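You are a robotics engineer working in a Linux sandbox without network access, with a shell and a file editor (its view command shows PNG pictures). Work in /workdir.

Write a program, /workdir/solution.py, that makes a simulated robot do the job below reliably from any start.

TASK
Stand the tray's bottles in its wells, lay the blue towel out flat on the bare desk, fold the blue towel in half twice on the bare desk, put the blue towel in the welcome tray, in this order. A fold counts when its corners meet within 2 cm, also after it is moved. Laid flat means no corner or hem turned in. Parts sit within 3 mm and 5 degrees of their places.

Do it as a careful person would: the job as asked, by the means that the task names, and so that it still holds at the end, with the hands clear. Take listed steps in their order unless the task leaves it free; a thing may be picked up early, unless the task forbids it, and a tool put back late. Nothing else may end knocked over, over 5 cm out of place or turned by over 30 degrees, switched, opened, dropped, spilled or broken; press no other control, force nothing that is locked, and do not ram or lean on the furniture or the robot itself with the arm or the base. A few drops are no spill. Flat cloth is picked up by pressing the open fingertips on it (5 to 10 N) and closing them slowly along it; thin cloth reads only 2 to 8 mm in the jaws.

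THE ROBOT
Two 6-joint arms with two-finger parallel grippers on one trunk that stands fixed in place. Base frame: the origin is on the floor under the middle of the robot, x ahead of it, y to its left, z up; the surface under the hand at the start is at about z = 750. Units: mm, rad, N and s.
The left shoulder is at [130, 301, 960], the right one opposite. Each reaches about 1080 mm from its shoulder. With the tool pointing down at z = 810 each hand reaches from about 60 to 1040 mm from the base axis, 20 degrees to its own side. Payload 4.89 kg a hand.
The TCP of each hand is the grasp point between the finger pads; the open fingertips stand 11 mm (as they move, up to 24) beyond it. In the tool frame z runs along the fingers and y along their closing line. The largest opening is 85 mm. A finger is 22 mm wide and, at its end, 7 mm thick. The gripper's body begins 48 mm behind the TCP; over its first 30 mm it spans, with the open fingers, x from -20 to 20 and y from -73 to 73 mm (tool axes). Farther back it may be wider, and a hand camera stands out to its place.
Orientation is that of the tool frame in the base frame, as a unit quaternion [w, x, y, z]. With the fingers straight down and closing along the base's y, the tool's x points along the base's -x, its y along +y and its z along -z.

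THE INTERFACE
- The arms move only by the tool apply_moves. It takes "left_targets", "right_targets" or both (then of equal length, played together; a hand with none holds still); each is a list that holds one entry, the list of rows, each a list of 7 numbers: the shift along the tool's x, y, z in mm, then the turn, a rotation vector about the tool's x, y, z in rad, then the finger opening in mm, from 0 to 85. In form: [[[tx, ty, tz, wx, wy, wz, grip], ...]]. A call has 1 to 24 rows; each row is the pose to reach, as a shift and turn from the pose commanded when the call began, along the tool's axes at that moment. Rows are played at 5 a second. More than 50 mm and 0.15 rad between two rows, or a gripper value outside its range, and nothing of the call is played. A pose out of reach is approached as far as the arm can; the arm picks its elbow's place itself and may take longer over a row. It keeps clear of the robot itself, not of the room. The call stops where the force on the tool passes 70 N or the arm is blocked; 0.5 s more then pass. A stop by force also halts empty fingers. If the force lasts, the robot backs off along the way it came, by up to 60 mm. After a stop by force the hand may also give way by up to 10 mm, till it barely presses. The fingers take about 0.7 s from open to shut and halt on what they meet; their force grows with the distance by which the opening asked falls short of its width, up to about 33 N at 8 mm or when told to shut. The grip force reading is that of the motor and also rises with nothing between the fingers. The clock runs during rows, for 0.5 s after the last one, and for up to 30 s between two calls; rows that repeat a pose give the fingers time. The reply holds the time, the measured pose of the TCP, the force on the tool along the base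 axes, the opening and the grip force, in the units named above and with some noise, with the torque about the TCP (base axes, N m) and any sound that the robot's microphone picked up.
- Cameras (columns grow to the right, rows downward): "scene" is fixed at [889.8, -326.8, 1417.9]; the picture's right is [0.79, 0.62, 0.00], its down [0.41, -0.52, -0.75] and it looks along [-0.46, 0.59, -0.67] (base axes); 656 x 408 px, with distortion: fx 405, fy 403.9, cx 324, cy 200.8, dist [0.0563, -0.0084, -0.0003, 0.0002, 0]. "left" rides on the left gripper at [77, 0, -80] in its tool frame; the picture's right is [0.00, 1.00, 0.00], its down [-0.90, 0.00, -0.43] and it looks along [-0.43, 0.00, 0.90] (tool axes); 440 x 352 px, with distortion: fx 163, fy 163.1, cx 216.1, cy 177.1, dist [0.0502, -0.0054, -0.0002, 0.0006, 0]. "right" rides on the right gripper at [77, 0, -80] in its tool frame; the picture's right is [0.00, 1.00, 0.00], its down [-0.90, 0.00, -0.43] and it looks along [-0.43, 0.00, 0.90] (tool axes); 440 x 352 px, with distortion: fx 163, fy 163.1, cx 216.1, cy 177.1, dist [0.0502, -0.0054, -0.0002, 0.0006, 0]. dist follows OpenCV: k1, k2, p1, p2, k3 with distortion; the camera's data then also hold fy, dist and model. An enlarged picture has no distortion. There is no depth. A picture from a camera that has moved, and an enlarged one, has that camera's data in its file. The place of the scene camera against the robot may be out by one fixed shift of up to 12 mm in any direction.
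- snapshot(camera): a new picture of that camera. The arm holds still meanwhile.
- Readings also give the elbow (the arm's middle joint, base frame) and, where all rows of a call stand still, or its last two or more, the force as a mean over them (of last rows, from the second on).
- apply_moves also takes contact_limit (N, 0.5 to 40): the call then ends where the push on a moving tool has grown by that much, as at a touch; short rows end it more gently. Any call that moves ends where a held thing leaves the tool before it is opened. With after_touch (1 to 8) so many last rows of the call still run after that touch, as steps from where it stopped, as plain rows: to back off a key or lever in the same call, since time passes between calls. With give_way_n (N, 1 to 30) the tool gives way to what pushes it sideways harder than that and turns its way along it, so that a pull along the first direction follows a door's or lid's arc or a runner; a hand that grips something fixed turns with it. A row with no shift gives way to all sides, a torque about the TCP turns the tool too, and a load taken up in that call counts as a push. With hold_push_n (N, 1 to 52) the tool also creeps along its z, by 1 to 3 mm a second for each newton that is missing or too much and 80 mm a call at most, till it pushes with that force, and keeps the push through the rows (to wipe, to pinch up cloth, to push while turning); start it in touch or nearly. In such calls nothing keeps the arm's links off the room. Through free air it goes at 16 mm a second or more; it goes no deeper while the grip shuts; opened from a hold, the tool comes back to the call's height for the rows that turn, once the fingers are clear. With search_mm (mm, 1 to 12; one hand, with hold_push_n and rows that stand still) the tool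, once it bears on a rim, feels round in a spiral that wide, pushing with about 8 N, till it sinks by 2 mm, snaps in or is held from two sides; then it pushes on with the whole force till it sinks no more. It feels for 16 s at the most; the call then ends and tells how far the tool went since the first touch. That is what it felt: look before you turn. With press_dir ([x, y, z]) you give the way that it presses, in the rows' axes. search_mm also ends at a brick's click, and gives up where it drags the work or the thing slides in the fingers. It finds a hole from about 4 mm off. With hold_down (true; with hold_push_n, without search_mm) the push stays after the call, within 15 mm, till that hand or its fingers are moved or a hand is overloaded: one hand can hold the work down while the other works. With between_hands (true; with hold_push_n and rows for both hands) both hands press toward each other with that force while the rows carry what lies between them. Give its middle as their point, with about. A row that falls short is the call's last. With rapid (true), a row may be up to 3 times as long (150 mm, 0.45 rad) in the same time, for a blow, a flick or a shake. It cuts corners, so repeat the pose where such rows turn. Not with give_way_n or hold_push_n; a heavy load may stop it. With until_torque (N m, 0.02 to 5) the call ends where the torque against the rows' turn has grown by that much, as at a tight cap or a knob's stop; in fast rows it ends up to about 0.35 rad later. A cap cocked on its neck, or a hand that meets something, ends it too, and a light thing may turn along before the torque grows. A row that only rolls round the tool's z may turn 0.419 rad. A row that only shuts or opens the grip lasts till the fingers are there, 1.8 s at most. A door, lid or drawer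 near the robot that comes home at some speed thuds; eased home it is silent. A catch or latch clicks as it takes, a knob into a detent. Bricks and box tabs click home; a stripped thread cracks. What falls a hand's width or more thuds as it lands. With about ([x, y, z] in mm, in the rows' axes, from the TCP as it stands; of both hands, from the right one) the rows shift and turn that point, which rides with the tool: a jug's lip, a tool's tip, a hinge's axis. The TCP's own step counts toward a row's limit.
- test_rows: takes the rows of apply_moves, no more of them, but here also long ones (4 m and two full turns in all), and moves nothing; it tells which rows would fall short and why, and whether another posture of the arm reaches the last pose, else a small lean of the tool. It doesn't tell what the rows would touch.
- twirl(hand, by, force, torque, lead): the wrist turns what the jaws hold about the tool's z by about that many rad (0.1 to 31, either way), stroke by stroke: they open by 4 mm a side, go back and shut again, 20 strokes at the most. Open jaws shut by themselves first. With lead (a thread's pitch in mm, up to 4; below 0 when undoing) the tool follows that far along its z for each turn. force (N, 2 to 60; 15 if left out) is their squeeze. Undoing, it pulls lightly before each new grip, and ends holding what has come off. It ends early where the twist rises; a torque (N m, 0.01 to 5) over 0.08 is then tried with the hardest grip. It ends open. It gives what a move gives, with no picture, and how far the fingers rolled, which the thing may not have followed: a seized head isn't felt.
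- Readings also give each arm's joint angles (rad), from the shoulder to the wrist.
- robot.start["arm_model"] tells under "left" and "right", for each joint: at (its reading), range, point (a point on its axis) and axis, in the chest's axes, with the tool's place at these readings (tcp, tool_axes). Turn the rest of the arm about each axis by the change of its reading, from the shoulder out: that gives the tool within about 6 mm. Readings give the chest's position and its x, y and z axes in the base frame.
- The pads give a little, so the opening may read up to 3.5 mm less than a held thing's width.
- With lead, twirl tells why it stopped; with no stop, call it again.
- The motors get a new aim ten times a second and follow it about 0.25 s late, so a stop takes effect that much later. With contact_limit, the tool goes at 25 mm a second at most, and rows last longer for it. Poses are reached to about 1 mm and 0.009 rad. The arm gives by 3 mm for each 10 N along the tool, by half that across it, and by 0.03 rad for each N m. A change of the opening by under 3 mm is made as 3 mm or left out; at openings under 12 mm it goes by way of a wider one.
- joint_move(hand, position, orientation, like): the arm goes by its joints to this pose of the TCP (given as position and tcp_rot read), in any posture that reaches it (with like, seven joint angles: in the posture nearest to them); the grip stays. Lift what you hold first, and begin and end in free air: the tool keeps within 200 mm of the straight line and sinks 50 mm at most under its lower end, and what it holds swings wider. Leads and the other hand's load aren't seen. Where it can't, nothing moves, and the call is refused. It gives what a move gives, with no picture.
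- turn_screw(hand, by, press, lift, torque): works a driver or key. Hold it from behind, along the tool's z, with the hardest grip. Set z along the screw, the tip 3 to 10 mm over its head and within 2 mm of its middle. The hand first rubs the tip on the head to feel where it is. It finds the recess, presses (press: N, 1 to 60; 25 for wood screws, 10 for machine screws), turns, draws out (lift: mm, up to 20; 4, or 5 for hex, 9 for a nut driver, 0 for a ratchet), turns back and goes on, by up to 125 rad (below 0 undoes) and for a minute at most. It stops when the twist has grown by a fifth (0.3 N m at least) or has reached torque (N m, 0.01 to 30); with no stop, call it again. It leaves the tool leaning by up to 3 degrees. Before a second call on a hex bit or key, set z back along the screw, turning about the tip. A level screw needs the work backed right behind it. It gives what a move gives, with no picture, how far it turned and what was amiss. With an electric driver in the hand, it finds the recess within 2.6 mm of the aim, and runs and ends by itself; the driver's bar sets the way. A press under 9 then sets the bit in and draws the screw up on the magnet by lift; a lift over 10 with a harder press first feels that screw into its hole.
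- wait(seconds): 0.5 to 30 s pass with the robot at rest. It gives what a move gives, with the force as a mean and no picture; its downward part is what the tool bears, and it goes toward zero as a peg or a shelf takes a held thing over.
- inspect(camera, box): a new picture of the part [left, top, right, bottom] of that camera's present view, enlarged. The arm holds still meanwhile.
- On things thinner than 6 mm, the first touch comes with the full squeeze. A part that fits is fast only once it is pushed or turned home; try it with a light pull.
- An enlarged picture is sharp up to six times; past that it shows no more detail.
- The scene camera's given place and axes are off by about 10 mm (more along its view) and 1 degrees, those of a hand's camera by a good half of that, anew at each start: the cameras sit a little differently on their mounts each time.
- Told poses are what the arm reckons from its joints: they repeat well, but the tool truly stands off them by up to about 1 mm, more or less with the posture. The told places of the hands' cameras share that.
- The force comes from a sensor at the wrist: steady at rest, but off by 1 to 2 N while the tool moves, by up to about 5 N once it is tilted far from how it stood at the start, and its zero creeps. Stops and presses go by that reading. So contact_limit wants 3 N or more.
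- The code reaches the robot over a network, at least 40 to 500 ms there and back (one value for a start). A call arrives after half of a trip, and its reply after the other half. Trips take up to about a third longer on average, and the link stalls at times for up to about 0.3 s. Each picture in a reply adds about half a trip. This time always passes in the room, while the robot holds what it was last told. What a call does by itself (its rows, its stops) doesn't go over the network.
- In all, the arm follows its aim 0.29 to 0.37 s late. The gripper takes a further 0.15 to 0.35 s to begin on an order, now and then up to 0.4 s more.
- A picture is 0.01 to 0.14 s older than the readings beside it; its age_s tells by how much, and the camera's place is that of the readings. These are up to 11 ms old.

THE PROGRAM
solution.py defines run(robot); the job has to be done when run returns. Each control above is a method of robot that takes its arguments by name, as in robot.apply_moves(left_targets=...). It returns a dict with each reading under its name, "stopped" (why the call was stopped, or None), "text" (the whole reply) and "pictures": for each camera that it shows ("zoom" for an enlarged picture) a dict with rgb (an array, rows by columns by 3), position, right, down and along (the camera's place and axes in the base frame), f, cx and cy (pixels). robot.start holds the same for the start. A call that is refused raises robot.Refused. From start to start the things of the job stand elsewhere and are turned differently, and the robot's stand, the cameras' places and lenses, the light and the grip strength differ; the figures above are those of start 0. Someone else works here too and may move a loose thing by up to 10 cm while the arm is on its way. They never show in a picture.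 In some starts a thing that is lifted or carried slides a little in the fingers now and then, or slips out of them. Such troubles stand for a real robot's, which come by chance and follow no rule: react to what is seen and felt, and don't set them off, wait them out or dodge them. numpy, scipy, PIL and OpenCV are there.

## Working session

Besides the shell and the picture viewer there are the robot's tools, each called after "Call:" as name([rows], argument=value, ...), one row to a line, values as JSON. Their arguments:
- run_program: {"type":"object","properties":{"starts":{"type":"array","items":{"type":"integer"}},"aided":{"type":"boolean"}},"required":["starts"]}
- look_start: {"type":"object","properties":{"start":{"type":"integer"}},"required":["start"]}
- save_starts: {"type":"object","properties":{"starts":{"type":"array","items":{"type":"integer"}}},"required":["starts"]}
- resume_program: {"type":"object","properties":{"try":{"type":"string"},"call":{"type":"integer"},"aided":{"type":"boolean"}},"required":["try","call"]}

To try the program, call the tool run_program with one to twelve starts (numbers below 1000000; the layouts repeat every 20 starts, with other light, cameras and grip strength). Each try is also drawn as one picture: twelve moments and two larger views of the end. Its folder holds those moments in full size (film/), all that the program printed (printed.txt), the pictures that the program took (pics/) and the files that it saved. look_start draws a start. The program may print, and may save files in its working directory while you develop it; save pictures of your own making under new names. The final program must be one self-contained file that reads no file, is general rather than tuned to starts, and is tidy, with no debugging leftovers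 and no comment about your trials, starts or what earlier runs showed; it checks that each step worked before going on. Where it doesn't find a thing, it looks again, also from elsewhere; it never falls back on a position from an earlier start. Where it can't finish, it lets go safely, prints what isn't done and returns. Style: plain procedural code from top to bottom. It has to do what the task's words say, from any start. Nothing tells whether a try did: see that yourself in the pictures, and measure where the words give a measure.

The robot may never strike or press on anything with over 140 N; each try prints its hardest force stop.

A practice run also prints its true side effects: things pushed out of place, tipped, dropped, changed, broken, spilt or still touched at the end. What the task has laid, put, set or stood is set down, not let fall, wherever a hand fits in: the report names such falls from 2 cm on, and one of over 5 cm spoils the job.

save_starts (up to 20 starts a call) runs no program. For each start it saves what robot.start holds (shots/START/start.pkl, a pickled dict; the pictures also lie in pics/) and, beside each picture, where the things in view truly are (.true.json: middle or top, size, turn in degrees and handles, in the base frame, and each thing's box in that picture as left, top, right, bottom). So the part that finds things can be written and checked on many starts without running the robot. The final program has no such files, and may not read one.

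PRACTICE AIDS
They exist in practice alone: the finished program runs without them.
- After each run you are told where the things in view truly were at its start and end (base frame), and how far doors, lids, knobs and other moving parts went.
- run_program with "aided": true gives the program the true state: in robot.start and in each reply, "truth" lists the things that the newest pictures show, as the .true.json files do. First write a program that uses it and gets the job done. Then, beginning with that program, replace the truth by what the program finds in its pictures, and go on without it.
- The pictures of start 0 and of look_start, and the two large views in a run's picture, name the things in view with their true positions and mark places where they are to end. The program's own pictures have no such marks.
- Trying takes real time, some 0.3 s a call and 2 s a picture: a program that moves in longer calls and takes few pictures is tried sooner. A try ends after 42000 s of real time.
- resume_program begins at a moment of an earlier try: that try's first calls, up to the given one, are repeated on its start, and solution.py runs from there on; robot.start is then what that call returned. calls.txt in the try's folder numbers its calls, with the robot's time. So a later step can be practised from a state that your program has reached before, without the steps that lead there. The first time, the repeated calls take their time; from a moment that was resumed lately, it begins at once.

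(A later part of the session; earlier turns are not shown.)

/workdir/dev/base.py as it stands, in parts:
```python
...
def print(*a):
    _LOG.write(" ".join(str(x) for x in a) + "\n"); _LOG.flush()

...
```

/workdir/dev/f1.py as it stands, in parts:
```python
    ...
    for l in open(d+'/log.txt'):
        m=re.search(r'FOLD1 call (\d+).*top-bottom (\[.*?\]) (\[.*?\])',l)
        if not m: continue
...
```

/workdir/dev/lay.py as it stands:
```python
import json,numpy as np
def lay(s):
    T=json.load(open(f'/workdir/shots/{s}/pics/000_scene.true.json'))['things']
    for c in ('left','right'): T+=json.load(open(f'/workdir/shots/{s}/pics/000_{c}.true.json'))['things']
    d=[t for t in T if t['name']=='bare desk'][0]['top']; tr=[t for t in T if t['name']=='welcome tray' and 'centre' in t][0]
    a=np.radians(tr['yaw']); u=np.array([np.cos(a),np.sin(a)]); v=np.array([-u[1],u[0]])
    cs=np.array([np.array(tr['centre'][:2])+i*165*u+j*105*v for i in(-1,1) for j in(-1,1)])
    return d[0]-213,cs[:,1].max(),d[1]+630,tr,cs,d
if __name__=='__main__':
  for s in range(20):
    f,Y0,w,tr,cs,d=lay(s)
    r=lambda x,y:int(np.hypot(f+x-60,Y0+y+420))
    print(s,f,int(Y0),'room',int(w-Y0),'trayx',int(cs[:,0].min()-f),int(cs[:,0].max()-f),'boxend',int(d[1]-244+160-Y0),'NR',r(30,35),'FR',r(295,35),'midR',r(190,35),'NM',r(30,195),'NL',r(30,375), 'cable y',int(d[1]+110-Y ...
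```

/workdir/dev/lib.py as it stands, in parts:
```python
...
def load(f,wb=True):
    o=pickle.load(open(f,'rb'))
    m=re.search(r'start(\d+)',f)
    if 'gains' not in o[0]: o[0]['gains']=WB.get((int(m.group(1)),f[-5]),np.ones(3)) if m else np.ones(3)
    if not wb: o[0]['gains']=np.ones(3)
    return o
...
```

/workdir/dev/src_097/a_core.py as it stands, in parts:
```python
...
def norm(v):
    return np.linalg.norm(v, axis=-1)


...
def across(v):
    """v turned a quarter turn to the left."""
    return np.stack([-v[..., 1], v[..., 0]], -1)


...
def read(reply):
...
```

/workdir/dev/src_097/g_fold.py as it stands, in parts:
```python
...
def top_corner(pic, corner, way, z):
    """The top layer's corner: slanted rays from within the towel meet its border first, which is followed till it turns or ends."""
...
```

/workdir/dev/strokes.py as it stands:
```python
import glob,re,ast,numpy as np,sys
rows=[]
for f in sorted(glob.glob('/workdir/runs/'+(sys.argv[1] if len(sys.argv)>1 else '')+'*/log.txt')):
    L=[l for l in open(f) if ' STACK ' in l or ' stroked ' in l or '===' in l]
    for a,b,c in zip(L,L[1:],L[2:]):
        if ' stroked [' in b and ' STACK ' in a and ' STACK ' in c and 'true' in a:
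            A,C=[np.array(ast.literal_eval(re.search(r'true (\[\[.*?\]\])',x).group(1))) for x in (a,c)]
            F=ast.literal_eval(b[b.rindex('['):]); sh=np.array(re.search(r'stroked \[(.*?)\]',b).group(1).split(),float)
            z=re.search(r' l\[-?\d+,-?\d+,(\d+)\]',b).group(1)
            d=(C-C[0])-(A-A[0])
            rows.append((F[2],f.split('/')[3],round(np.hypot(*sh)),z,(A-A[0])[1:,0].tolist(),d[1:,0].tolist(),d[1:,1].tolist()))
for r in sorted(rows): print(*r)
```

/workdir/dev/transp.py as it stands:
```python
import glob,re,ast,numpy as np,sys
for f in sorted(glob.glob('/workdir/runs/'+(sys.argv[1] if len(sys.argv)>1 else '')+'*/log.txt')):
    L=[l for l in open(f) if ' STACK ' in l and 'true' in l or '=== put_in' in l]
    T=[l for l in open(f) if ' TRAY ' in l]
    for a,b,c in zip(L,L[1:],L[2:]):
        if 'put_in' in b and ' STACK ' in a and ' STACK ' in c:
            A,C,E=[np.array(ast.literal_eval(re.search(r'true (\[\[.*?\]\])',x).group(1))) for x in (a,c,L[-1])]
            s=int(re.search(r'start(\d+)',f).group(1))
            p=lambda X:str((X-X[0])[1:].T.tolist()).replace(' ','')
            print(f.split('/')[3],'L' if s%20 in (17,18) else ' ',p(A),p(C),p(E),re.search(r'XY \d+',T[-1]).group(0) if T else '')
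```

View /workdir/runs/097_start317/film.png

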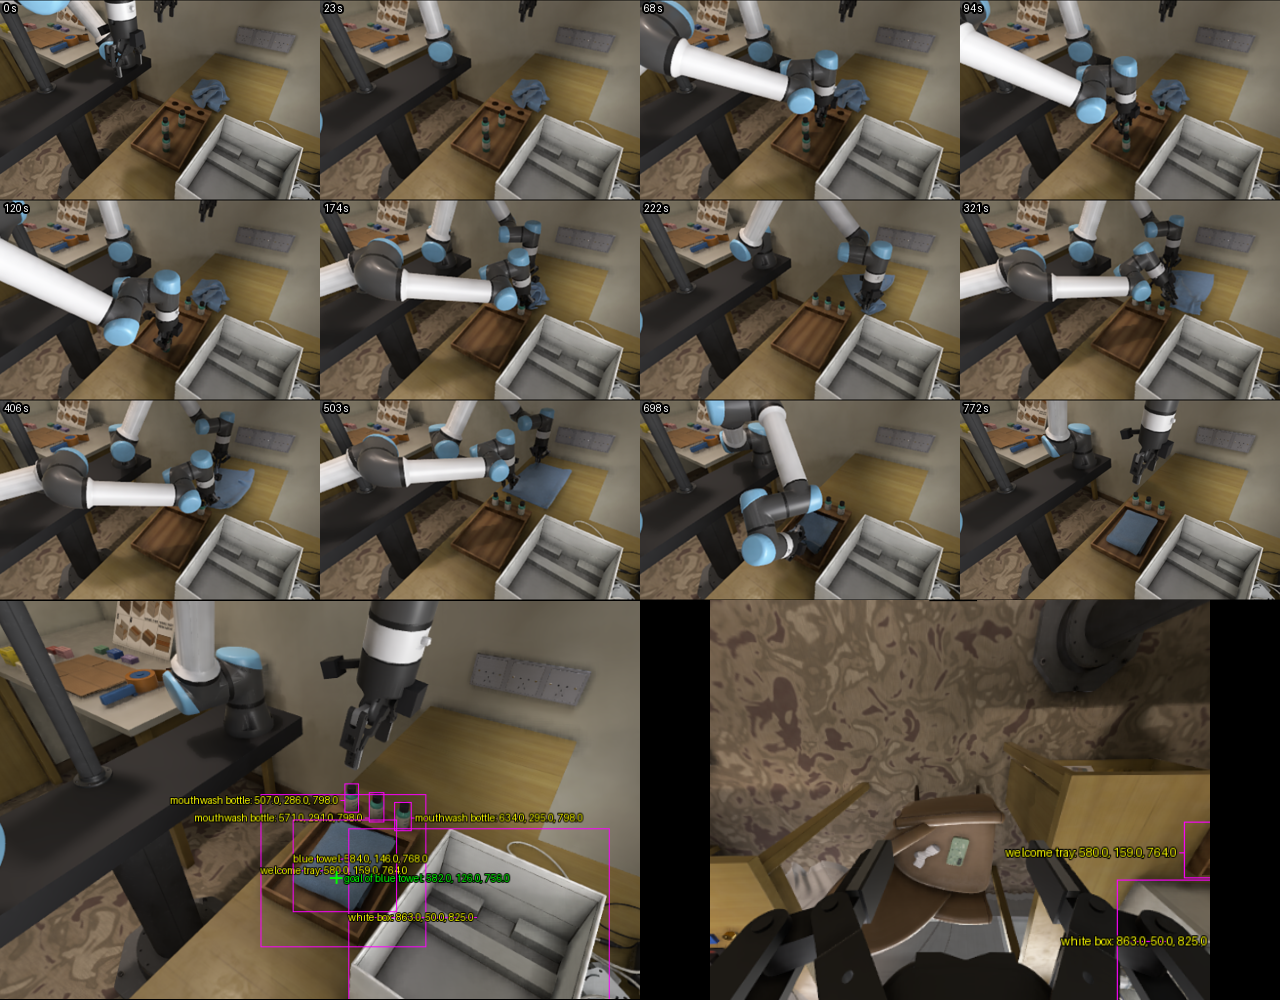

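```bash
cd /workdir; cp solution.py dev/solution_097.py; ls runs/097_start317 runs/097_start317/film; ls runs/097_start317/pics | tail -5; python3 dev/transp.py 094; python3 dev/strokes.py 094 | head -60; cat dev/hooks.py | head -120
```

```text
runs/097_start317:
calls.txt
film
film.png
pics
printed.txt
solution.py

runs/097_start317/film:
00_0s.png
01_23s.png
02_68s.png
03_94s.png
04_120s.png
05_174s.png
06_222s.png
07_321s.png
08_406s.png
09_503s.png
10_698s.png
11_772s.png
387_zoom.png
389_zoom.json
389_zoom.png
395_zoom.json
395_zoom.png
094_start201   [[0,-3,-7],[-6,-9,-1]] [[0,-17,-31],[-5,-6,-5]] [[2,-3,-5],[-5,-1,3]] XY 9
094_start202   [[-1,1,-8],[-6,0,-1]] [[1,-14,-30],[-5,0,-5]] [[4,-1,-6],[-5,2,0]] XY 11
094_start204   [[-1,-4,-11],[-7,-9,-2]] [[-4,-23,-39],[-7,-5,-8]] [[1,2,-1],[-6,2,1]] XY 11
094_start207   [[-3,-6,-8],[-11,-8,-6]] [[-2,-21,-34],[-10,-7,-12]] [[4,-5,-8],[-8,-3,-5]] XY 17
094_start209   [[-1,1,-10],[-6,-5,0]] [[-2,-16,-31],[-6,-8,-10]] [[11,2,-1],[-3,-2,1]] XY 10
094_start212   [[8,-6,-6],[16,7,6]] [[3,-17,-27],[12,3,-2]] [[13,-3,-5],[14,6,4]] XY 26
094_start214   [[-1,-8,-9],[-5,-8,-1]] [[1,-15,-27],[-6,-8,-9]] [[14,12,7],[-2,0,3]] XY 14
094_start215   [[-2,1,-7],[-2,9,6]] [[0,-17,-30],[-2,5,1]] [[6,-7,-5],[-2,6,4]] XY 15
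094_start217 L [[-3,8,0],[-3,12,5]] [[7,-4,-19],[-2,6,0]] [[14,16,6],[0,10,4]] XY 19
094_start218 L [[0,4,0],[-7,-2,0]] [[6,-5,-18],[-8,2,1]] [[16,11,7],[-8,-1,-5]] XY 19
094_start219   [[3,9,-3],[-6,1,-4]] [[-1,2,-16],[-7,-4,-12]] [[6,15,-2],[-1,5,-1]] XY 19
-0.3 094_start202 16 794 [4, -2, -13] [0, 1, 7] [0, 0, 2]
0.3 094_start218 16 795 [16, 8, -1] [0, 3, 8] [0, -2, -2]
1.1 094_start204 22 795 [0, -11, -19] [1, 13, 18] [0, 4, 6]
1.2 094_start202 25 792 [1, -14, -30] [3, 12, 17] [0, 2, 3]
1.2 094_start207 17 794 [4, -8, -14] [-1, 1, 4] [-1, -1, 4]
1.2 094_start217 12 795 [14, 14, 1] [0, 1, 1] [0, 0, 0]
1.2 094_start218 25 794 [6, -5, -18] [10, 13, 17] [0, -1, -4]
1.3 094_start207 15 794 [3, -8, -14] [1, 0, 0] [1, 1, -1]
1.3 094_start209 21 795 [11, -1, -11] [0, 3, 10] [-1, 0, 4]
1.5 094_start207 11 794 [3, -7, -10] [1, 2, 2] [0, 2, 0]
1.5 094_start212 25 795 [3, -17, -27] [10, 14, 22] [2, 3, 6]
1.6 094_start217 25 794 [7, -4, -19] [7, 18, 20] [2, 6, 4]
1.7 094_start217 11 794 [14, 15, 2] [0, 1, 4] [0, -2, 0]
1.7 094_start219 19 794 [-1, 2, -16] [7, 13, 14] [6, 9, 11]
2.0 094_start214 12 794 [7, 2, -6] [2, 1, 3] [2, 2, 2]
2.2 094_start207 25 793 [-2, -21, -34] [5, 13, 20] [2, 2, 4]
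2.3 094_start215 16 794 [5, -11, -11] [1, 4, 6] [0, -1, 1]
2.4 094_start201 11 794 [2, -5, -11] [0, 2, 6] [0, 3, 4]
2.5 094_start209 25 793 [-2, -16, -31] [13, 15, 20] [4, 6, 7]
2.7 094_start204 25 793 [-4, -23, -39] [4, 12, 20] [1, 3, 3]
2.7 094_start214 11 793 [9, 3, -3] [5, 9, 10] [1, 1, 3]
2.9 094_start214 25 793 [1, -15, -27] [6, 17, 21] [1, 5, 7]
3.0 094_start201 25 794 [0, -17, -31] [2, 12, 20] [0, 2, 4]
3.5 094_start215 25 793 [0, -17, -30] [5, 6, 19] [0, 2, 2]


import pickle, time
D = {"n": 0, "log": open("log.txt", "w"), "t": 0}

def log(*a):
    D["log"].write(f"{D['t']:.0f} " + " ".join(str(x) for x in a) + "\n"); D["log"].flush()

def rel(P):
    P = np.array(P, float)
    P[..., 0] -= world.get("front", 0); P[..., 1] -= world.get("tray_end", 0)
    return str(P.round().astype(int).tolist()).replace(" ", "")

def dev_read(reply):
    D["n"] += 1
    D["t"] = reply.get("t", D["t"])
    if reply.get("truth"):
        D["truth"] = reply["truth"]
    if reply.get("stopped") and "changed by as much" not in reply["stopped"]:
        log("STOP", reply["stopped"][:150], hands())
    D["last"] = reply

def hands():
    return " ".join(f"{h[0]}{rel(hand[h]['p'])}o={hand[h]['opening']}" for h in HANDS)

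def dev_keep(h, pic):
    pickle.dump((pic, D.get("truth"), {h: dict(hand[h]) for h in HANDS}, {k: v for k, v in world.items() if k != "robot"}), open(f"{D['n'] - 1:03d}_{h[0]}.pkl", "wb"))

def truth(name):
    return [t for t in D.get("truth", []) if t["name"] == name]

def towel_truth():
    t = truth("blue towel")
    if not t: return ""
    c = np.array(t[0]['own_corners'])
    d = norm(c[:, None] - c)
    extra = f" SPREAD {d.max():.0f}" if d.max() < 80 else f" PAIRS {np.sort(d, 1)[:, 1].max():.0f}" if np.sort(d, 1)[:, 1].max() < 50 else ""
    return f"open {t[0]['lies_open']} top {t[0]['top_z']:.0f} {rel(c)}{extra}"

def tray_truth(wells, bottles):
    T = [t for t in truth("welcome tray") if "centre" in t]
    out = ""
    if T:
        a = np.radians(T[0]["yaw"]); c = np.array(T[0]["centre"][:2]) + 132 * toward(a)
        out += f"wellerr {(wells.mean(0) - c).round(1)}"
        W = [c + k * 63 * across(toward(a)) for k in (-1, 0, 1)]
        for t in truth("mouthwash bottle"):
            p = np.array(t["centre"][:2])
            e = min([b - p for b in bottles], key=norm).round() if bottles else None
            out += f" | z{t['centre'][2]:.0f} t{t['tilt']} w{min(norm(w - p) for w in W):.0f}"
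    return out

def held_truth():
    T = truth("mouthwash bottle")
    if not T: return ""
    b = min(T, key=lambda t: norm(np.array(t["centre"][:2]) - hand["right"]["p"][:2]))
    return f"held {(np.array(b['centre']) - hand['right']['p']).round()} tilt {b['tilt']}"

def fold_report(tag, outline, way):
    middle, along, length = fold_frame(outline, way)
    local = (outline - middle) @ np.c_[along, across(along)]
    widths = [round(np.ptp(local[np.abs(local[:, 0] - s * (length / 2 - 25)) < 10, 1])) for s in (-1, 0, 1)]
    extra = ""
    if truth("blue towel"):
        c = np.array(truth("blue towel")[0]["own_corners"]); c = c[np.argsort(c[:, 2])]
        l = (c[:, :2] - middle) @ np.c_[along, across(along)]
        if tag == "FOLD1":
            ends = [l[l[:, 0] * s > 0] for s in (-1, 1)]
            extra = "top-bottom " + " ".join(str((e[-1] - e[0]).round().astype(int).tolist()) for e in ends if len(e))
        else:
            d = l - l.mean(0)
            extra = f"along {d[:, 0].round().astype(int).tolist()} across {d[:, 1].round().astype(int).tolist()} XY {norm(l[:, None] - l).max():.0f} 3D {norm(c[:, None] - c).max():.0f}"
        extra += f" z {(c[:, 2] - 750).astype(int).tolist()}"
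    log(tag, f"call {D['n'] - 1} len {length:.0f} widths {widths} sides {as_rectangle(outline)[1].round().astype(int).tolist()} area {area(outline) / TOWEL_LONG / TOWEL_SHORT:.3f}", extra)

def dev_border(*a):
    D["border"] = a

class Enough(Exception):
    pass

def dev_round(outline):
    D["round"] = D.get("round", 0) + 1
    if "rounds" in P and (D["round"] > P["rounds"] or D["round"] > 1 and area(outline) < P.get("least", 0) * TOWEL_AREA):
        raise Enough()
```

```bash
cd /workdir && cat > dev/ends.py <<'E'
import sys,re,ast,numpy as np
# stdin: lines "start [[..],[..],[..],[..]]"
for l in sys.stdin:
    m=re.match(r'\s*(\d+)\s+(\[\[.*\]\])',l)
    if not m: continue
    c=np.array(ast.literal_eval(m.group(2)),float); c=c[np.argsort(c[:,2],kind='stable')]
    d=c[:,None]-c
    print(m.group(1),'XY %.1f'%np.linalg.norm(d[...,:2],axis=-1).max(),'3D %.1f'%np.linalg.norm(d,axis=-1).max(),(c-c[0])[1:].astype(int).tolist())
E
cat > dev/ends_097.txt <<'E'
300 [[650.0, 248.0, 759.0], [655.0, 239.0, 775.0], [646.0, 252.0, 770.0], [653.0, 249.0, 765.0]]
301 [[570.0, 348.0, 759.0], [572.0, 346.0, 777.0], [567.0, 354.0, 770.0], [574.0, 353.0, 765.0]]
302 [[691.0, 252.0, 759.0], [694.0, 247.0, 778.0], [691.0, 254.0, 770.0], [694.0, 256.0, 764.0]]
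303 [[711.0, 153.0, 759.0], [720.0, 146.0, 776.0], [710.0, 155.0, 770.0], [716.0, 155.0, 765.0]]
304 [[634.0, 204.0, 759.0], [637.0, 199.0, 778.0], [632.0, 206.0, 773.0], [636.0, 211.0, 765.0]]
305 [[645.0, 253.0, 759.0], [655.0, 246.0, 775.0], [646.0, 253.0, 770.0], [649.0, 257.0, 765.0]]
312 [[634.0, 252.0, 759.0], [635.0, 250.0, 777.0], [630.0, 254.0, 772.0], [638.0, 259.0, 764.0]]
313 [[579.0, 190.0, 759.0], [579.0, 193.0, 778.0], [573.0, 197.0, 770.0], [583.0, 197.0, 767.0]]
315 [[620.0, 216.0, 759.0], [626.0, 210.0, 778.0], [626.0, 217.0, 771.0], [624.0, 219.0, 765.0]]
316 [[694.0, 151.0, 759.0], [700.0, 147.0, 775.0], [693.0, 156.0, 771.0], [698.0, 156.0, 764.0]]
317 [[641.0, 253.0, 760.0], [639.0, 251.0, 775.0], [647.0, 242.0, 779.0], [645.0, 242.0, 759.0]]
318 [[621.0, 73.0, 777.0], [629.0, 67.0, 759.0], [624.0, 83.0, 765.0], [623.0, 75.0, 771.0]]
E
python3 dev/ends.py < dev/ends_097.txt; cat dev/cvev.py; cat dev/folds.py; cat dev/lib.py; ls runs | tail -60 | tr '\n' ' '; df -h . | tail -1
```

```text
300 XY 15.8 3D 19.0 [[3, 1, 6], [-4, 4, 11], [5, -9, 16]]
301 XY 9.4 3D 18.2 [[4, 5, 6], [-3, 6, 11], [2, -2, 18]]
302 XY 9.0 3D 19.9 [[3, 4, 5], [0, 2, 11], [3, -5, 19]]
303 XY 13.5 3D 20.5 [[5, 2, 6], [-1, 2, 11], [9, -7, 17]]
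304 XY 12.0 3D 19.9 [[2, 7, 6], [-2, 2, 14], [3, -5, 19]]
305 XY 12.5 3D 20.1 [[4, 4, 6], [1, 0, 11], [10, -7, 16]]
312 XY 9.5 3D 18.1 [[4, 7, 5], [-4, 2, 13], [1, -2, 18]]
313 XY 10.0 3D 19.2 [[4, 7, 8], [-6, 7, 11], [0, 3, 19]]
315 XY 9.2 3D 20.8 [[4, 3, 6], [6, 1, 12], [6, -6, 19]]
316 XY 11.4 3D 17.5 [[4, 5, 5], [-1, 5, 12], [6, -4, 16]]
317 XY 12.5 3D 22.8 [[-4, 11, 1], [-6, 9, 16], [2, 0, 20]]
318 XY 16.8 3D 20.6 [[-5, 16, 6], [-6, 8, 12], [-8, 6, 18]]
exec(open('/workdir/dev/lib.py').read())
def cvset():
    if os.path.exists('/tmp/cv.pkl'): return pickle.load(open('/tmp/cv.pkl','rb'))
    S=[]
    for d in sorted(glob.glob('runs/*')):
        if not os.path.exists(d+'/log.txt'): continue
        for l in open(d+'/log.txt'):
            m=re.search(r' CV (f1l|desk|tray) ',l)
            if not m: continue
            n,*v=l.split()[3:]; v=np.array(v,float); way=v[2:4]
            try: pic,tr,hd,w=load(f'{d}/{int(n):03d}_l.pkl')
            except Exception: continue
            floor=756 if m.group(1)=='tray' else 750
            o=towel_outline(pic,floor+4,8)
            if o is None: continue
            c=hem_corner(o,way)
            C=np.array([t for t in tr if t['name']=='blue towel'][0]['own_corners']); C=C[norm(C[:,:2]-c)<100]
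            if not len(C): continue
            S.append((f'{d}/{int(n):03d}_l.pkl',m.group(1),pic,c,way,floor+(12 if m.group(1)=='f1l' else 26),C[np.argmax(C[:,2])]))
    pickle.dump(S,open('/tmp/cv.pkl','wb')); return S
def variant(pic,corner,way,z,wb,wc,thr,sig=0.5):
    alongs, sides = np.arange(-75, 25, 0.33)[:, None, None], np.arange(26, -50, -0.33)[:, None]
    rays = corner + alongs * way + (sides - alongs / 2) * across(way)
    size = pic["f"] / norm(pic["position"] - at(corner, z))
    r,g,b=np.log(np.array(channels(pic))+8)
    sharpness = size * sum(gaussian_gradient_magnitude(x, sig * size, mode="nearest") for x in (wb*b,wc*(b-r)))
    edges = (sample(pic, sharpness, at(rays, z)) > thr) & in_view(pic, at(rays, z), 4)
    edges[-1] = True
    first = median_filter(edges.argmax(0), 15, mode="nearest")
    count = np.r_[first[3:] - first[:-3] > 9, True].argmax() + 1
    D['b']=rays[first,np.arange(len(first))],count,sharpness
    return hem_corner(rays[np.minimum(first[:count] + 5, len(rays) - 1), np.arange(count)], way)
if __name__=='__main__':
    S=cvset(); print(len(S))
    for par in eval(sys.argv[1]):
        E=np.array([(variant(pic,c,way,z,*par)-t[:2])@np.c_[way,across(way)] for f,k,pic,c,way,z,t in S])
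        e=norm(E-np.median(E,0)); print(par,np.median(E,0),np.percentile(e,[50,90,97,100]),(e>4).sum(),(e>8).sum(),[round(x) for x,s in zip(e,S) if s[1]=='f1l'])
        if len(sys.argv)>2: print([(s[0][5:],x.round().tolist()) for s,x,n in zip(S,E,e) if n>5])

def cview(tag, corner, way, z, yaw):
    look_at("left", at(corner - 15 * way - [15, 0], z), 190, 55, yaw, -0.28)
    log("CV", tag, D["n"] - 1, *np.round(corner, 1), *np.round(way, 4), z)

def dev_strip(outline):
    fold_report("FOLD1", outline, toward(np.pi / 2))
    if P.get("f1"):
        first, last = far_corners(outline)
        way = unit(last - first)
        cview("f1r", first, -way, DESK + 8, 2.2)
        cview("f1l", last, way, DESK + 8, -2.0)

def dev_stack(base, top, way, floor):
    A = np.c_[way, across(way)]
    out = ""
    if truth("blue towel"):
        c = np.array(truth("blue towel")[0]["own_corners"]); c = c[np.argsort(c[:, 2])]
        out = f"true {((c[:, :2] - base) @ A).round().astype(int).tolist()} z {(c[:, 2] - floor).round().astype(int).tolist()} XY {norm(c[:, None, :2] - c[:, :2]).max():.0f} 3D {norm(c[:, None] - c).max():.0f}"
    log("STACK", ((top - base) @ A).round().astype(int).tolist(), out)

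def dev_begin(robot):
    globals()["PATIENCE"] = P.get("patience", PATIENCE)
    D["impatience"] = P.get("impatience", 0)
    if not P.get("pkl"):
        return 0
    p = np.array(robot.start["left_position"]); q = np.array(robot.start["right_position"])
    def d(f):
        hd = pickle.load(open(f, "rb"))[2]
        return norm(hd["left"]["p"] - p) + norm(hd["right"]["p"] - q)
    pic, tr, hd, w = pickle.load(open(min(["/workdir/runs/" + f for f in P["pkl"].split()], key=d), "rb"))
    world.update(w)
    for h in HANDS:
        hand[h]["grip"] = 85 if hand[h]["opening"] > 20 else 0
        hand[h]["fix"] = hd[h]["fix"]
        hand[h]["gains"] = hd[h].get("gains", np.ones(3))
    return P["step"]
import os,sys,glob,pickle,numpy as np,cv2
sys.path.insert(0,'/workdir/dev')
os.chdir('/tmp')
exec(''.join(open(f).read() for f in sorted(glob.glob('/workdir/src/*.py'))+['/workdir/dev/hooks.py']))
os.chdir('/workdir')
from lay import lay
np.set_printoptions(precision=1,suppress=True,linewidth=200)
import re
WB=pickle.load(open('/workdir/dev/wb.pkl','rb')) if os.path.exists('/workdir/dev/wb.pkl') else {}
def load(f,wb=True):
    o=pickle.load(open(f,'rb'))
    m=re.search(r'start(\d+)',f)
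    if 'gains' not in o[0]: o[0]['gains']=WB.get((int(m.group(1)),f[-5]),np.ones(3)) if m else np.ones(3)
    if not wb: o[0]['gains']=np.ones(3)
    return o
def set_layout(s):
    f,Y0,w,tr,cs,d=lay(s)
    u = toward(np.radians(tr["yaw"])); v = across(u) * np.sign(across(u)[0])
    note_tray(np.array([tr["centre"][:2] + 132 * u + k * 63 * v for k in (-1, 0, 1)]), -u)
    world.update(front=d[0] - 225, wall=d[1] + 642)
091_start146 091_start147 091_start150 091_start153 091_start155 091_start156 091_start157 091_start158 091_start177 091_start178 092_start115 092_start118 092_start119 092_start127 092_start129 092_start134 092_start135 092_start138 092_start156 092_start157 092_start158 092_start178 093_start119 093_start124 093_start127 093_start129 093_start134 093_start135 093_start138 093_start141 093_start156 093_start157 093_start158 093_start178 094_start201 094_start202 094_start204 094_start207 094_start209 094_start212 094_start213 094_start214 094_start215 094_start217 094_start218 094_start219 095_start212 096_start212 097_start300 097_start301 097_start302 097_start303 097_start304 097_start305 097_start312 097_start313 097_start315 097_start316 097_start317 097_start318 /dev/vda        252G  6.4G   75G   8% /
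```

```bash
cd /workdir && cat > dev/bot.py <<'E'
exec(open('/workdir/dev/lib.py').read())
S=pickle.load(open('/tmp/cv.pkl','rb')) if os.path.exists('/tmp/cv.pkl') else None
print(len(S))
rows=[]
for f,k,pic,c,way,z,t in S:
    if k!='tray': continue
    tr=load(f)[1]
    C=np.array([t for t in tr if t['name']=='blue towel'][0]['own_corners']); C=C[np.argsort(C[:,2])]
    A=np.c_[way,across(way)]
    top=top_corner(pic,c,way,z)
    L=(C[:,:2]-c)@A
    s=int(re.search(r'start(\d+)',f).group(1))
    rows.append((f,s%20 in (17,18),L,(top-c)@A,C[:,2]-756))
pickle.dump(rows,open('/tmp/bot.pkl','wb'))
for f,l,L,t,z in rows[-70:]:
    print(f[5:],'L' if l else ' ',L.round().astype(int).tolist(),t.round(),z.astype(int))
for l in (False,True):
    R=[r for r in rows if r[1]==l and r[0][5:8]>='088']
    b=np.array([r[2][0] for r in R]); e=np.array([r[3]-r[2][3] for r in R])
    print(l,len(R),'bottom',np.percentile(b,[10,50,90],axis=0).T,'top err',np.percentile(e,[10,50,90],axis=0).T,'sum',np.percentile(b+e,[10,25,50,75,90],axis=0).T)
E
python3 dev/bot.py
```

```text
397
079_start137/039_l.pkl L [[-11, -2], [2, -1], [-16, 1], [-36, 2]] [-34.   2.] [ 3  8 15 21]
079_start137/049_l.pkl L [[-11, -2], [2, 0], [-14, 1], [-23, 3]] [-22.   2.] [ 3  8 15 22]
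079_start137/059_l.pkl L [[-12, -2], [2, -1], [-14, 1], [-15, 4]] [-14.   4.] [ 3  8 15 23]
079_start137/069_l.pkl L [[-12, -2], [2, 0], [-14, 2], [-7, 6]] [-6.  5.] [ 3  8 15 21]
080_start137/005_l.pkl L [[-7, -2], [2, -1], [-25, -1], [-43, 0]] [-41.   0.] [ 3  9 15 21]
080_start137/016_l.pkl L [[-12, -2], [3, 0], [-22, 1], [-42, 2]] [-39.   2.] [ 3  7 15 21]
080_start137/027_l.pkl L [[-13, -3], [4, -1], [-16, 1], [-36, 3]] [-34.   2.] [ 3  7 15 21]
080_start137/038_l.pkl L [[-13, -3], [3, -1], [-9, 2], [-25, 2]] [-23.   2.] [ 3  6 15 22]
081_start137/005_l.pkl L [[-7, -2], [2, -1], [-25, -1], [-43, 0]] [-40.   1.] [ 3  9 15 21]
081_start137/016_l.pkl L [[-11, -3], [5, -1], [-13, 0], [-30, 0]] [-28.   0.] [ 3  8 16 22]
081_start137/027_l.pkl L [[-11, -3], [5, -1], [-12, 0], [-15, 1]] [-15.   2.] [ 3  7 16 23]
091_start141/195_l.pkl   [[6, 9], [3, 0], [-14, 0], [-29, -1]] [-26.  -1.] [ 3  8 17 20]
091_start141/205_l.pkl   [[2, 6], [5, -2], [-9, 0], [-15, 1]] [-13.   2.] [ 3  9 16 21]
091_start141/215_l.pkl   [[3, 7], [5, -1], [-2, 4], [-5, 5]] [-4.  5.] [ 3  9 16 22]
091_start143/215_l.pkl   [[3, 10], [2, 0], [-13, 6], [-30, 2]] [-28.   2.] [ 3  6 16 20]
091_start143/225_l.pkl   [[0, 9], [7, -1], [2, 7], [-12, 5]] [-11.   5.] [ 3  7 16 21]
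091_start143/235_l.pkl   [[0, 9], [7, -1], [2, 7], [-4, 5]] [-3.  6.] [ 3  7 16 21]
091_start146/491_l.pkl   [[3, 5], [3, -2], [-14, -5], [-28, -9]] [-27. -10.] [ 3  9 17 21]
091_start146/501_l.pkl   [[-3, 0], [5, 0], [-5, -2], [-16, -3]] [-14.  -4.] [ 3  8 17 21]
091_start146/511_l.pkl   [[-3, 0], [5, -1], [1, 1], [-1, 4]] [-1.  3.] [ 3  8 17 22]
091_start147/222_l.pkl   [[1, -1], [2, 10], [-15, 2], [-25, -1]] [-23.  -0.] [ 4  9 14 20]
091_start147/232_l.pkl   [[2, -2], [13, 11], [0, 5], [-2, 3]] [-0.  4.] [ 4  8 14 20]
091_start150/216_l.pkl   [[4, 6], [4, 0], [-13, 4], [-28, 1]] [-26.   0.] [ 4  9 16 21]
091_start150/226_l.pkl   [[2, 4], [6, 0], [-4, 4], [-8, 4]] [-8.  3.] [ 3  9 15 22]
091_start156/357_l.pkl   [[4, 2], [4, -2], [-11, 3], [-24, 0]] [-23.   0.] [ 3 12 16 21]
091_start156/367_l.pkl   [[-5, -1], [6, -3], [-3, 4], [-11, 2]] [-10.   3.] [ 3 12 16 22]
091_start156/377_l.pkl   [[-5, 0], [6, -2], [-2, 5], [-8, 4]] [-7.  4.] [ 3 11 16 22]
091_start177/239_l.pkl L [[-8, -1], [4, -2], [-17, 5], [-36, -5]] [-35.  -5.] [ 3 11 16 21]
091_start177/249_l.pkl L [[-9, -2], [5, -1], [-1, 12], [-15, 1]] [-15.  -0.] [ 3 13 16 21]
091_start177/259_l.pkl L [[-9, -2], [6, -1], [2, 13], [-2, 6]] [-2.  5.] [ 3 12 15 23]
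091_start178/241_l.pkl L [[-2, 1], [3, -1], [-8, 8], [-26, 3]] [-25.   2.] [ 3 11 17 22]
091_start178/251_l.pkl L [[-10, -1], [4, -1], [4, 11], [-11, 3]] [-11.   3.] [ 3 11 15 24]
091_start178/261_l.pkl L [[-9, -2], [4, -2], [5, 10], [0, 5]] [0. 5.] [ 3 10 14 25]
094_start201/290_l.pkl   [[4, 4], [4, -1], [-13, -2], [-27, -1]] [-26.  -1.] [ 3  8 16 21]
094_start201/300_l.pkl   [[4, 3], [6, -2], [-1, -1], [-7, 2]] [-6.  2.] [ 3  8 15 22]
094_start201/310_l.pkl   [[4, 3], [6, -2], [1, 2], [-1, 6]] [-1.  6.] [ 3  8 15 23]
094_start202/245_l.pkl   [[1, 4], [2, -1], [-13, 4], [-29, -1]] [-25.  -1.] [ 3  8 19 20]
094_start202/255_l.pkl   [[-1, 2], [3, -3], [-3, 4], [-14, 0]] [-11.   0.] [ 3  8 18 20]
094_start202/265_l.pkl   [[0, 3], [4, -2], [-1, 5], [-6, 3]] [-4.  4.] [ 3  8 16 22]
094_start204/263_l.pkl   [[6, 7], [2, 0], [-17, 2], [-33, -1]] [-32.  -2.] [ 3  8 18 23]
094_start204/273_l.pkl   [[5, 4], [5, -2], [-6, 2], [-14, -1]] [-15.   0.] [ 3 10 26 28]
094_start204/283_l.pkl   [[5, -1], [6, -7], [7, 1], [4, 0]] [-3.  2.] [ 3  8 30 36]
094_start207/343_l.pkl   [[4, 9], [2, -1], [-17, 2], [-30, -3]] [-28.  -3.] [ 3  7 15 21]
094_start207/353_l.pkl   [[2, 6], [5, -2], [-6, 1], [-12, -2]] [-10.  -1.] [ 3  7 15 22]
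094_start207/363_l.pkl   [[1, 6], [5, -1], [-7, 2], [-13, -3]] [-11.  -2.] [ 3  6 15 22]
094_start207/373_l.pkl   [[2, 6], [5, -2], [-5, 1], [-8, 1]] [-7.  1.] [ 3  6 15 22]
094_start207/383_l.pkl   [[1, 6], [5, -2], [-4, 3], [-7, 1]] [-5.  2.] [ 3  6 15 22]
094_start209/195_l.pkl   [[4, 5], [2, -1], [-12, -3], [-27, -5]] [-24.  -5.] [ 3 10 14 20]
094_start209/205_l.pkl   [[-6, 1], [5, -1], [-7, -1], [-17, -2]] [-14.  -3.] [ 3 10 15 20]
094_start209/215_l.pkl   [[-6, 1], [5, -2], [-4, -1], [-7, 2]] [-4.  2.] [ 3 10 15 21]
094_start212/217_l.pkl   [[0, 0], [3, 12], [-17, 3], [-27, -2]] [-24.  -3.] [ 4  9 15 19]
094_start212/227_l.pkl   [[1, 0], [14, 14], [-2, 6], [-4, 4]] [-2.  3.] [ 4  9 14 20]
094_start214/222_l.pkl   [[2, 4], [3, -2], [-13, -4], [-25, -5]] [-23.  -4.] [ 3  9 14 21]
094_start214/232_l.pkl   [[-4, 2], [3, -3], [-2, -1], [-10, 0]] [-8.  1.] [ 3  9 15 21]
094_start214/242_l.pkl   [[-6, 1], [3, -2], [-3, 0], [-9, 1]] [-8.  1.] [ 3  9 15 21]
094_start214/252_l.pkl   [[-9, -1], [5, -3], [3, -1], [-2, 2]] [-1.  2.] [ 3  9 14 22]
094_start215/293_l.pkl   [[5, 2], [5, 0], [-12, 7], [-25, 3]] [-25.   2.] [ 4 10 16 21]
094_start215/303_l.pkl   [[0, 1], [5, -1], [-11, 8], [-11, 4]] [-11.   4.] [ 3  9 15 23]
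094_start215/313_l.pkl   [[1, 2], [7, 0], [-6, 8], [-4, 6]] [-5.  6.] [ 3  9 15 23]
094_start217/314_l.pkl L [[-4, 0], [3, -2], [-8, 6], [-23, 0]] [-21.  -0.] [ 3  9 14 21]
094_start217/324_l.pkl L [[-11, -2], [3, -2], [3, 10], [-10, 2]] [-9.  2.] [ 3  8 13 21]
094_start217/334_l.pkl L [[-11, -1], [3, -1], [4, 11], [-9, 3]] [-8.  3.] [ 3  8 13 21]
094_start217/344_l.pkl L [[-11, -1], [3, -1], [5, 9], [-5, 3]] [-3.  3.] [ 3  7 13 21]
094_start218/211_l.pkl L [[-3, 6], [3, -2], [-8, 8], [-21, 7]] [-21.   8.] [ 3  8 18 23]
094_start218/221_l.pkl L [[-10, 7], [6, -1], [-2, 8], [-11, 4]] [-11.   5.] [ 3  8 19 23]
094_start218/231_l.pkl L [[-11, 7], [5, -1], [0, 6], [-4, 2]] [-4.  4.] [ 3  7 17 25]
094_start219/247_l.pkl   [[4, 5], [3, -2], [6, 1], [-12, -7]] [-10.  -6.] [ 3 10 15 21]
094_start219/257_l.pkl   [[-3, 0], [3, -1], [12, 5], [-5, -1]] [-3. -1.] [ 3 10 14 21]
096_start212/074_l.pkl   [[0, 0], [4, 11], [-17, 0], [-23, -4]] [-20.  -5.] [ 4  9 15 20]
096_start212/084_l.pkl   [[2, 0], [19, 15], [6, 8], [2, 6]] [4. 4.] [ 5  8 15 20]
False 46 bottom [[-4.7  1.6  4.4]
 [-0.5  2.9  7.9]] top err [[ 0.2  1.7  3. ]
 [-1.   0.2  0.8]] sum [[-3.1 -0.1  3.2  4.5  6. ]
 [-1.1  0.3  3.   6.1  7.4]]
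True 13 bottom [[-10.9  -9.3  -3.2]
 [ -2.2  -1.1   7.1]] top err [[-0.1  0.8  1.7]
 [-0.9  0.   1. ]] sum [[-10.1  -9.9  -9.   -6.8  -1.8]
 [ -3.1  -1.3  -0.9   0.4   8. ]]
```

```bash
cd /workdir && diff <(sed -n '/def second_fold/,/def hem_corner/p;/def bring_corners/,/def folded_on/p' runs/094_start201/solution.py) <(sed -n '/def second_fold/,/def hem_corner/p;/def bring_corners/,/def folded_on/p' src/g_fold.py); for d in runs/09[1-6]_*; do echo $d $(grep FOLD1 $d/log.txt | tail -1 | sed 's/.*top-bottom//') '|' $(grep FOLD2 $d/log.txt | head -1 | sed 's/.*along//') '|' $(grep -c "top layer" $d/log.txt) $(grep FOLD2 $d/log.txt | tail -1 | sed 's/.*along//'); done | tr -d ',' | sed 's/runs.//'
```

```text
3,6c3
<     outline = survey(on_desk(140, 225), DESK + 7)
<     dev_strip(outline)  # dev
<     check_size(outline, TOWEL_LONG, TOWEL_SHORT / 2, 14, "the first fold is askew")
<     first, last = far_corners(outline)
---
>     first, last = far_corners(folded_once())
8c5
<     start, end = first + 56 * way + 58 * across(way), last - 64 * way + 54 * across(way)
---
>     start, end = first + 56 * way + 58 * across(way), last - 60 * way + 54 * across(way)
091_start141 [-4 -11] [-4 -11] z [4 6 7 14] | [-11 -6 1 16] across [-5 5 4 -4] XY 27 3D 34 z [5 7 17 25] | 1 [-8 -2 3 6] across [-8 3 3 2] XY 18 3D 25 z [4 7 16 21]
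091_start143 [-1 -7] [-1 -8] z [3 3 6 10] | [-7 -6 -1 14] across [-2 7 2 -7] XY 24 3D 33 z [3 6 19 28] | 1 [-4 -3 1 5] across [-6 4 -1 3] XY 13 3D 22 z [3 7 17 21]
091_start146 [-1 -7] [2 -5] z [3 3 7 12] | [-4 -6 -4 14] across [-4 2 3 -1] XY 20 3D 29 z [3 9 19 25] | 1 [0 -2 0 3] across [-6 -1 3 3] XY 9 3D 21 z [3 9 17 22]
091_start147 [5 -9] [2 15] z [3 4 9 10] | [-5 -8 1 12] across [8 -6 2 -4] XY 22 3D 30 z [4 9 14 25] | 1 [-3 -5 3 4] across [4 -10 1 4] XY 17 3D 19 z [4 9 13 19]
091_start150 [1 -5] [-1 -5] z [3 4 9 10] | [-5 -5 -2 13] across [-3 2 2 -2] XY 18 3D 31 z [4 10 16 29] | 1 [-2 -2 0 4] across [-5 2 1 2] XY 10 3D 20 z [4 9 15 21]
091_start153 | | 0
091_start155 | | 0
091_start156 [0 -7] [-3 -2] z [3 3 8 19] | [-6 -4 0 11] across [0 4 0 -4] XY 18 3D 29 z [3 15 19 26] | 1 [-4 0 1 2] across [-2 3 0 0] XY 6 3D 20 z [3 10 16 22]
091_start157 | | 0
091_start158 | | 0
091_start177 [0 -10] [1 -9] z [3 7 14 16] | [-5 -5 -4 13] across [-6 4 5 -2] XY 19 3D 28 z [3 13 18 24] | 1 [-2 -2 0 5] across [-10 1 3 5] XY 16 3D 24 z [3 8 14 21]
091_start178 [2 -6] [2 -4] z [3 3 9 11] | [-1 -3 -6 9] across [-1 3 0 -1] XY 15 3D 24 z [3 11 17 25] | 1 [2 0 -4 3] across [-3 2 1 0] XY 8 3D 20 z [3 9 15 23]
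092_start115 | | 0
092_start118 | | 0
092_start119 | | 0
092_start127 | | 0
092_start129 | | 0
092_start134 | | 0
092_start135 | | 0
092_start138 | | 0
092_start156 | | 0
092_start157 | | 0
092_start158 | | 0
092_start178 | | 0
093_start119 | | 0
093_start124 | | 0
093_start127 | | 0
093_start129 | | 0
093_start134 | | 0
093_start135 | | 0
093_start138 | | 0
093_start141 | | 0
093_start156 | | 0
093_start157 | | 0
093_start158 | | 0
093_start178 | | 0
094_start201 [-1 -3] [-1 -6] z [3 3 8 14] | [-6 -5 -3 14] across [-6 1 3 1] XY 21 3D 32 z [3 8 14 27] | 1 [-3 -1 0 5] across [-6 1 5 0] XY 11 3D 21 z [3 8 14 22]
094_start202 [0 -7] [-2 -5] z [3 3 8 10] | [-6 -4 -3 12] across [-4 1 5 -2] XY 18 3D 30 z [3 8 19 27] | 2 [-2 1 -4 5] across [-5 1 -2 6] XY 13 3D 21 z [3 8 18 19]
094_start204 [0 -5] [-1 -8] z [3 3 8 8] | [-7 -5 -3 14] across [-6 2 4 -1] XY 22 3D 30 z [3 8 21 24] | 1 [-5 -2 1 7] across [-6 2 4 1] XY 13 3D 23 z [3 8 17 22]
094_start207 [0 -6] [-3 -11] z [4 5 9 14] | [-60 156 -59 -37] across [-13 30 -3 -14] XY 221 3D 221 z [3 3 4 15] | 1 [-4 -1 1 4] across [-8 2 0 5] XY 15 3D 23 z [3 5 13 20]
094_start209 [0 -6] [0 -6] z [3 3 10 11] | [-2 -2 -3 8] across [-3 3 2 -3] XY 12 3D 21 z [3 9 15 21] | 0 [-2 -2 -3 6] across [-5 3 2 0] XY 9 3D 19 z [3 9 14 20]
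094_start212 [9 -7] [6 17] z [3 4 8 8] | [-9 -17 7 18] across [7 -10 5 -3] XY 35 3D 40 z [4 9 15 27] | 2 [-1 -9 6 4] across [5 -11 0 6] XY 21 3D 23 z [5 9 13 19]
094_start213 | | 0
094_start214 [-2 -6] [-1 -6] z [3 3 9 10] | [-9 -7 1 15] across [-3 2 5 -4] XY 24 3D 32 z [3 9 16 24] | 1 [-4 -4 4 4] across [-6 0 5 1] XY 13 3D 21 z [3 9 14 21]
094_start215 [-1 -6] [-3 -3] z [3 4 9 9] | [-9 -6 -1 16] across [2 6 -1 -7] XY 27 3D 36 z [5 10 18 29] | 3 [-3 0 -2 5] across [1 4 -5 1] XY 9 3D 18 z [4 9 16 20]
094_start217 [-2 -6] [-2 -6] z [3 5 9 19] | [-8 -5 -2 15] across [-2 4 2 -4] XY 23 3D 34 z [3 8 14 28] | 2 [0 5 -6 1] across [2 5 -8 1] XY 17 3D 18 z [3 9 13 20]
094_start218 [1 -6] [-1 -7] z [3 4 8 9] | [-6 -5 -1 13] across [-4 3 4 -4] XY 19 3D 30 z [4 10 18 27] | 2 [1 1 -3 1] across [-3 4 0 0] XY 7 3D 21 z [3 10 17 24]
094_start219 [5 -8] [4 -5] z [3 3 12 15] | [-1 -4 -6 11] across [-1 4 1 -3] XY 17 3D 28 z [3 13 24 28] | 1 [4 0 -6 2] across [-6 0 -2 8] XY 14 3D 23 z [3 9 15 21]
095_start212 [9 -7] [6 12] z [3 4 8 9] | | 0
096_start212 [9 -7] [6 17] z [3 4 8 8] | [-5 -13 5 14] across [6 -11 6 -1] XY 29 3D 35 z [4 9 16 28] | 2 [1 -6 5 0] across [2 -9 3 4] XY 17 3D 19 z [4 9 15 20]
```

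```bash
cd /workdir && cat > dev/lastpics.py <<'E'
import sys,glob,json,numpy as np,cv2
run=sys.argv[1]; tiles=[]
for d in sorted(glob.glob(f'/workdir/runs/{run}*')):
    f=sorted(glob.glob(d+'/pics/*_zoom.png'))[-1]
    im=cv2.imread(f); b,g,r=cv2.split(im.astype(float))
    m=((b-r)>0.08*(b+r+10))&(b>g)&(b>25)
    n,lab,st,c=cv2.connectedComponentsWithStats(m.astype(np.uint8)); i=1+st[1:,4].argmax(); x,y=c[i]
    s=max(st[i,2],st[i,3])*0.72
    t=cv2.getRectSubPix(im,(int(2*s),int(1.6*s)),(float(x),float(y)))
    t=cv2.resize(t,(480,384),interpolation=cv2.INTER_CUBIC); t=np.clip(t*(150/np.percentile(t,90)),0,255).astype(np.uint8)
    cv2.putText(t,d[-3:],(5,20),0,0.7,(255,255,255),2); tiles.append(t)
while len(tiles)%4: tiles.append(tiles[0]*0)
cv2.imwrite('/workdir/view/a.png',np.vstack([np.hstack(tiles[i:i+4]) for i in range(0,len(tiles),4)]))
E
python3 dev/lastpics.py 097; ls runs/097_start300/pics | wc -l; tail -4 runs/097_start300/calls.txt; ls runs/097_start300/pics | tail -2
```

```text
118
235 496.7 s apply_moves
236 500.3 s apply_moves
237 500.4 s inspect
238 501.4 s apply_moves
278_zoom.json
278_zoom.png
```

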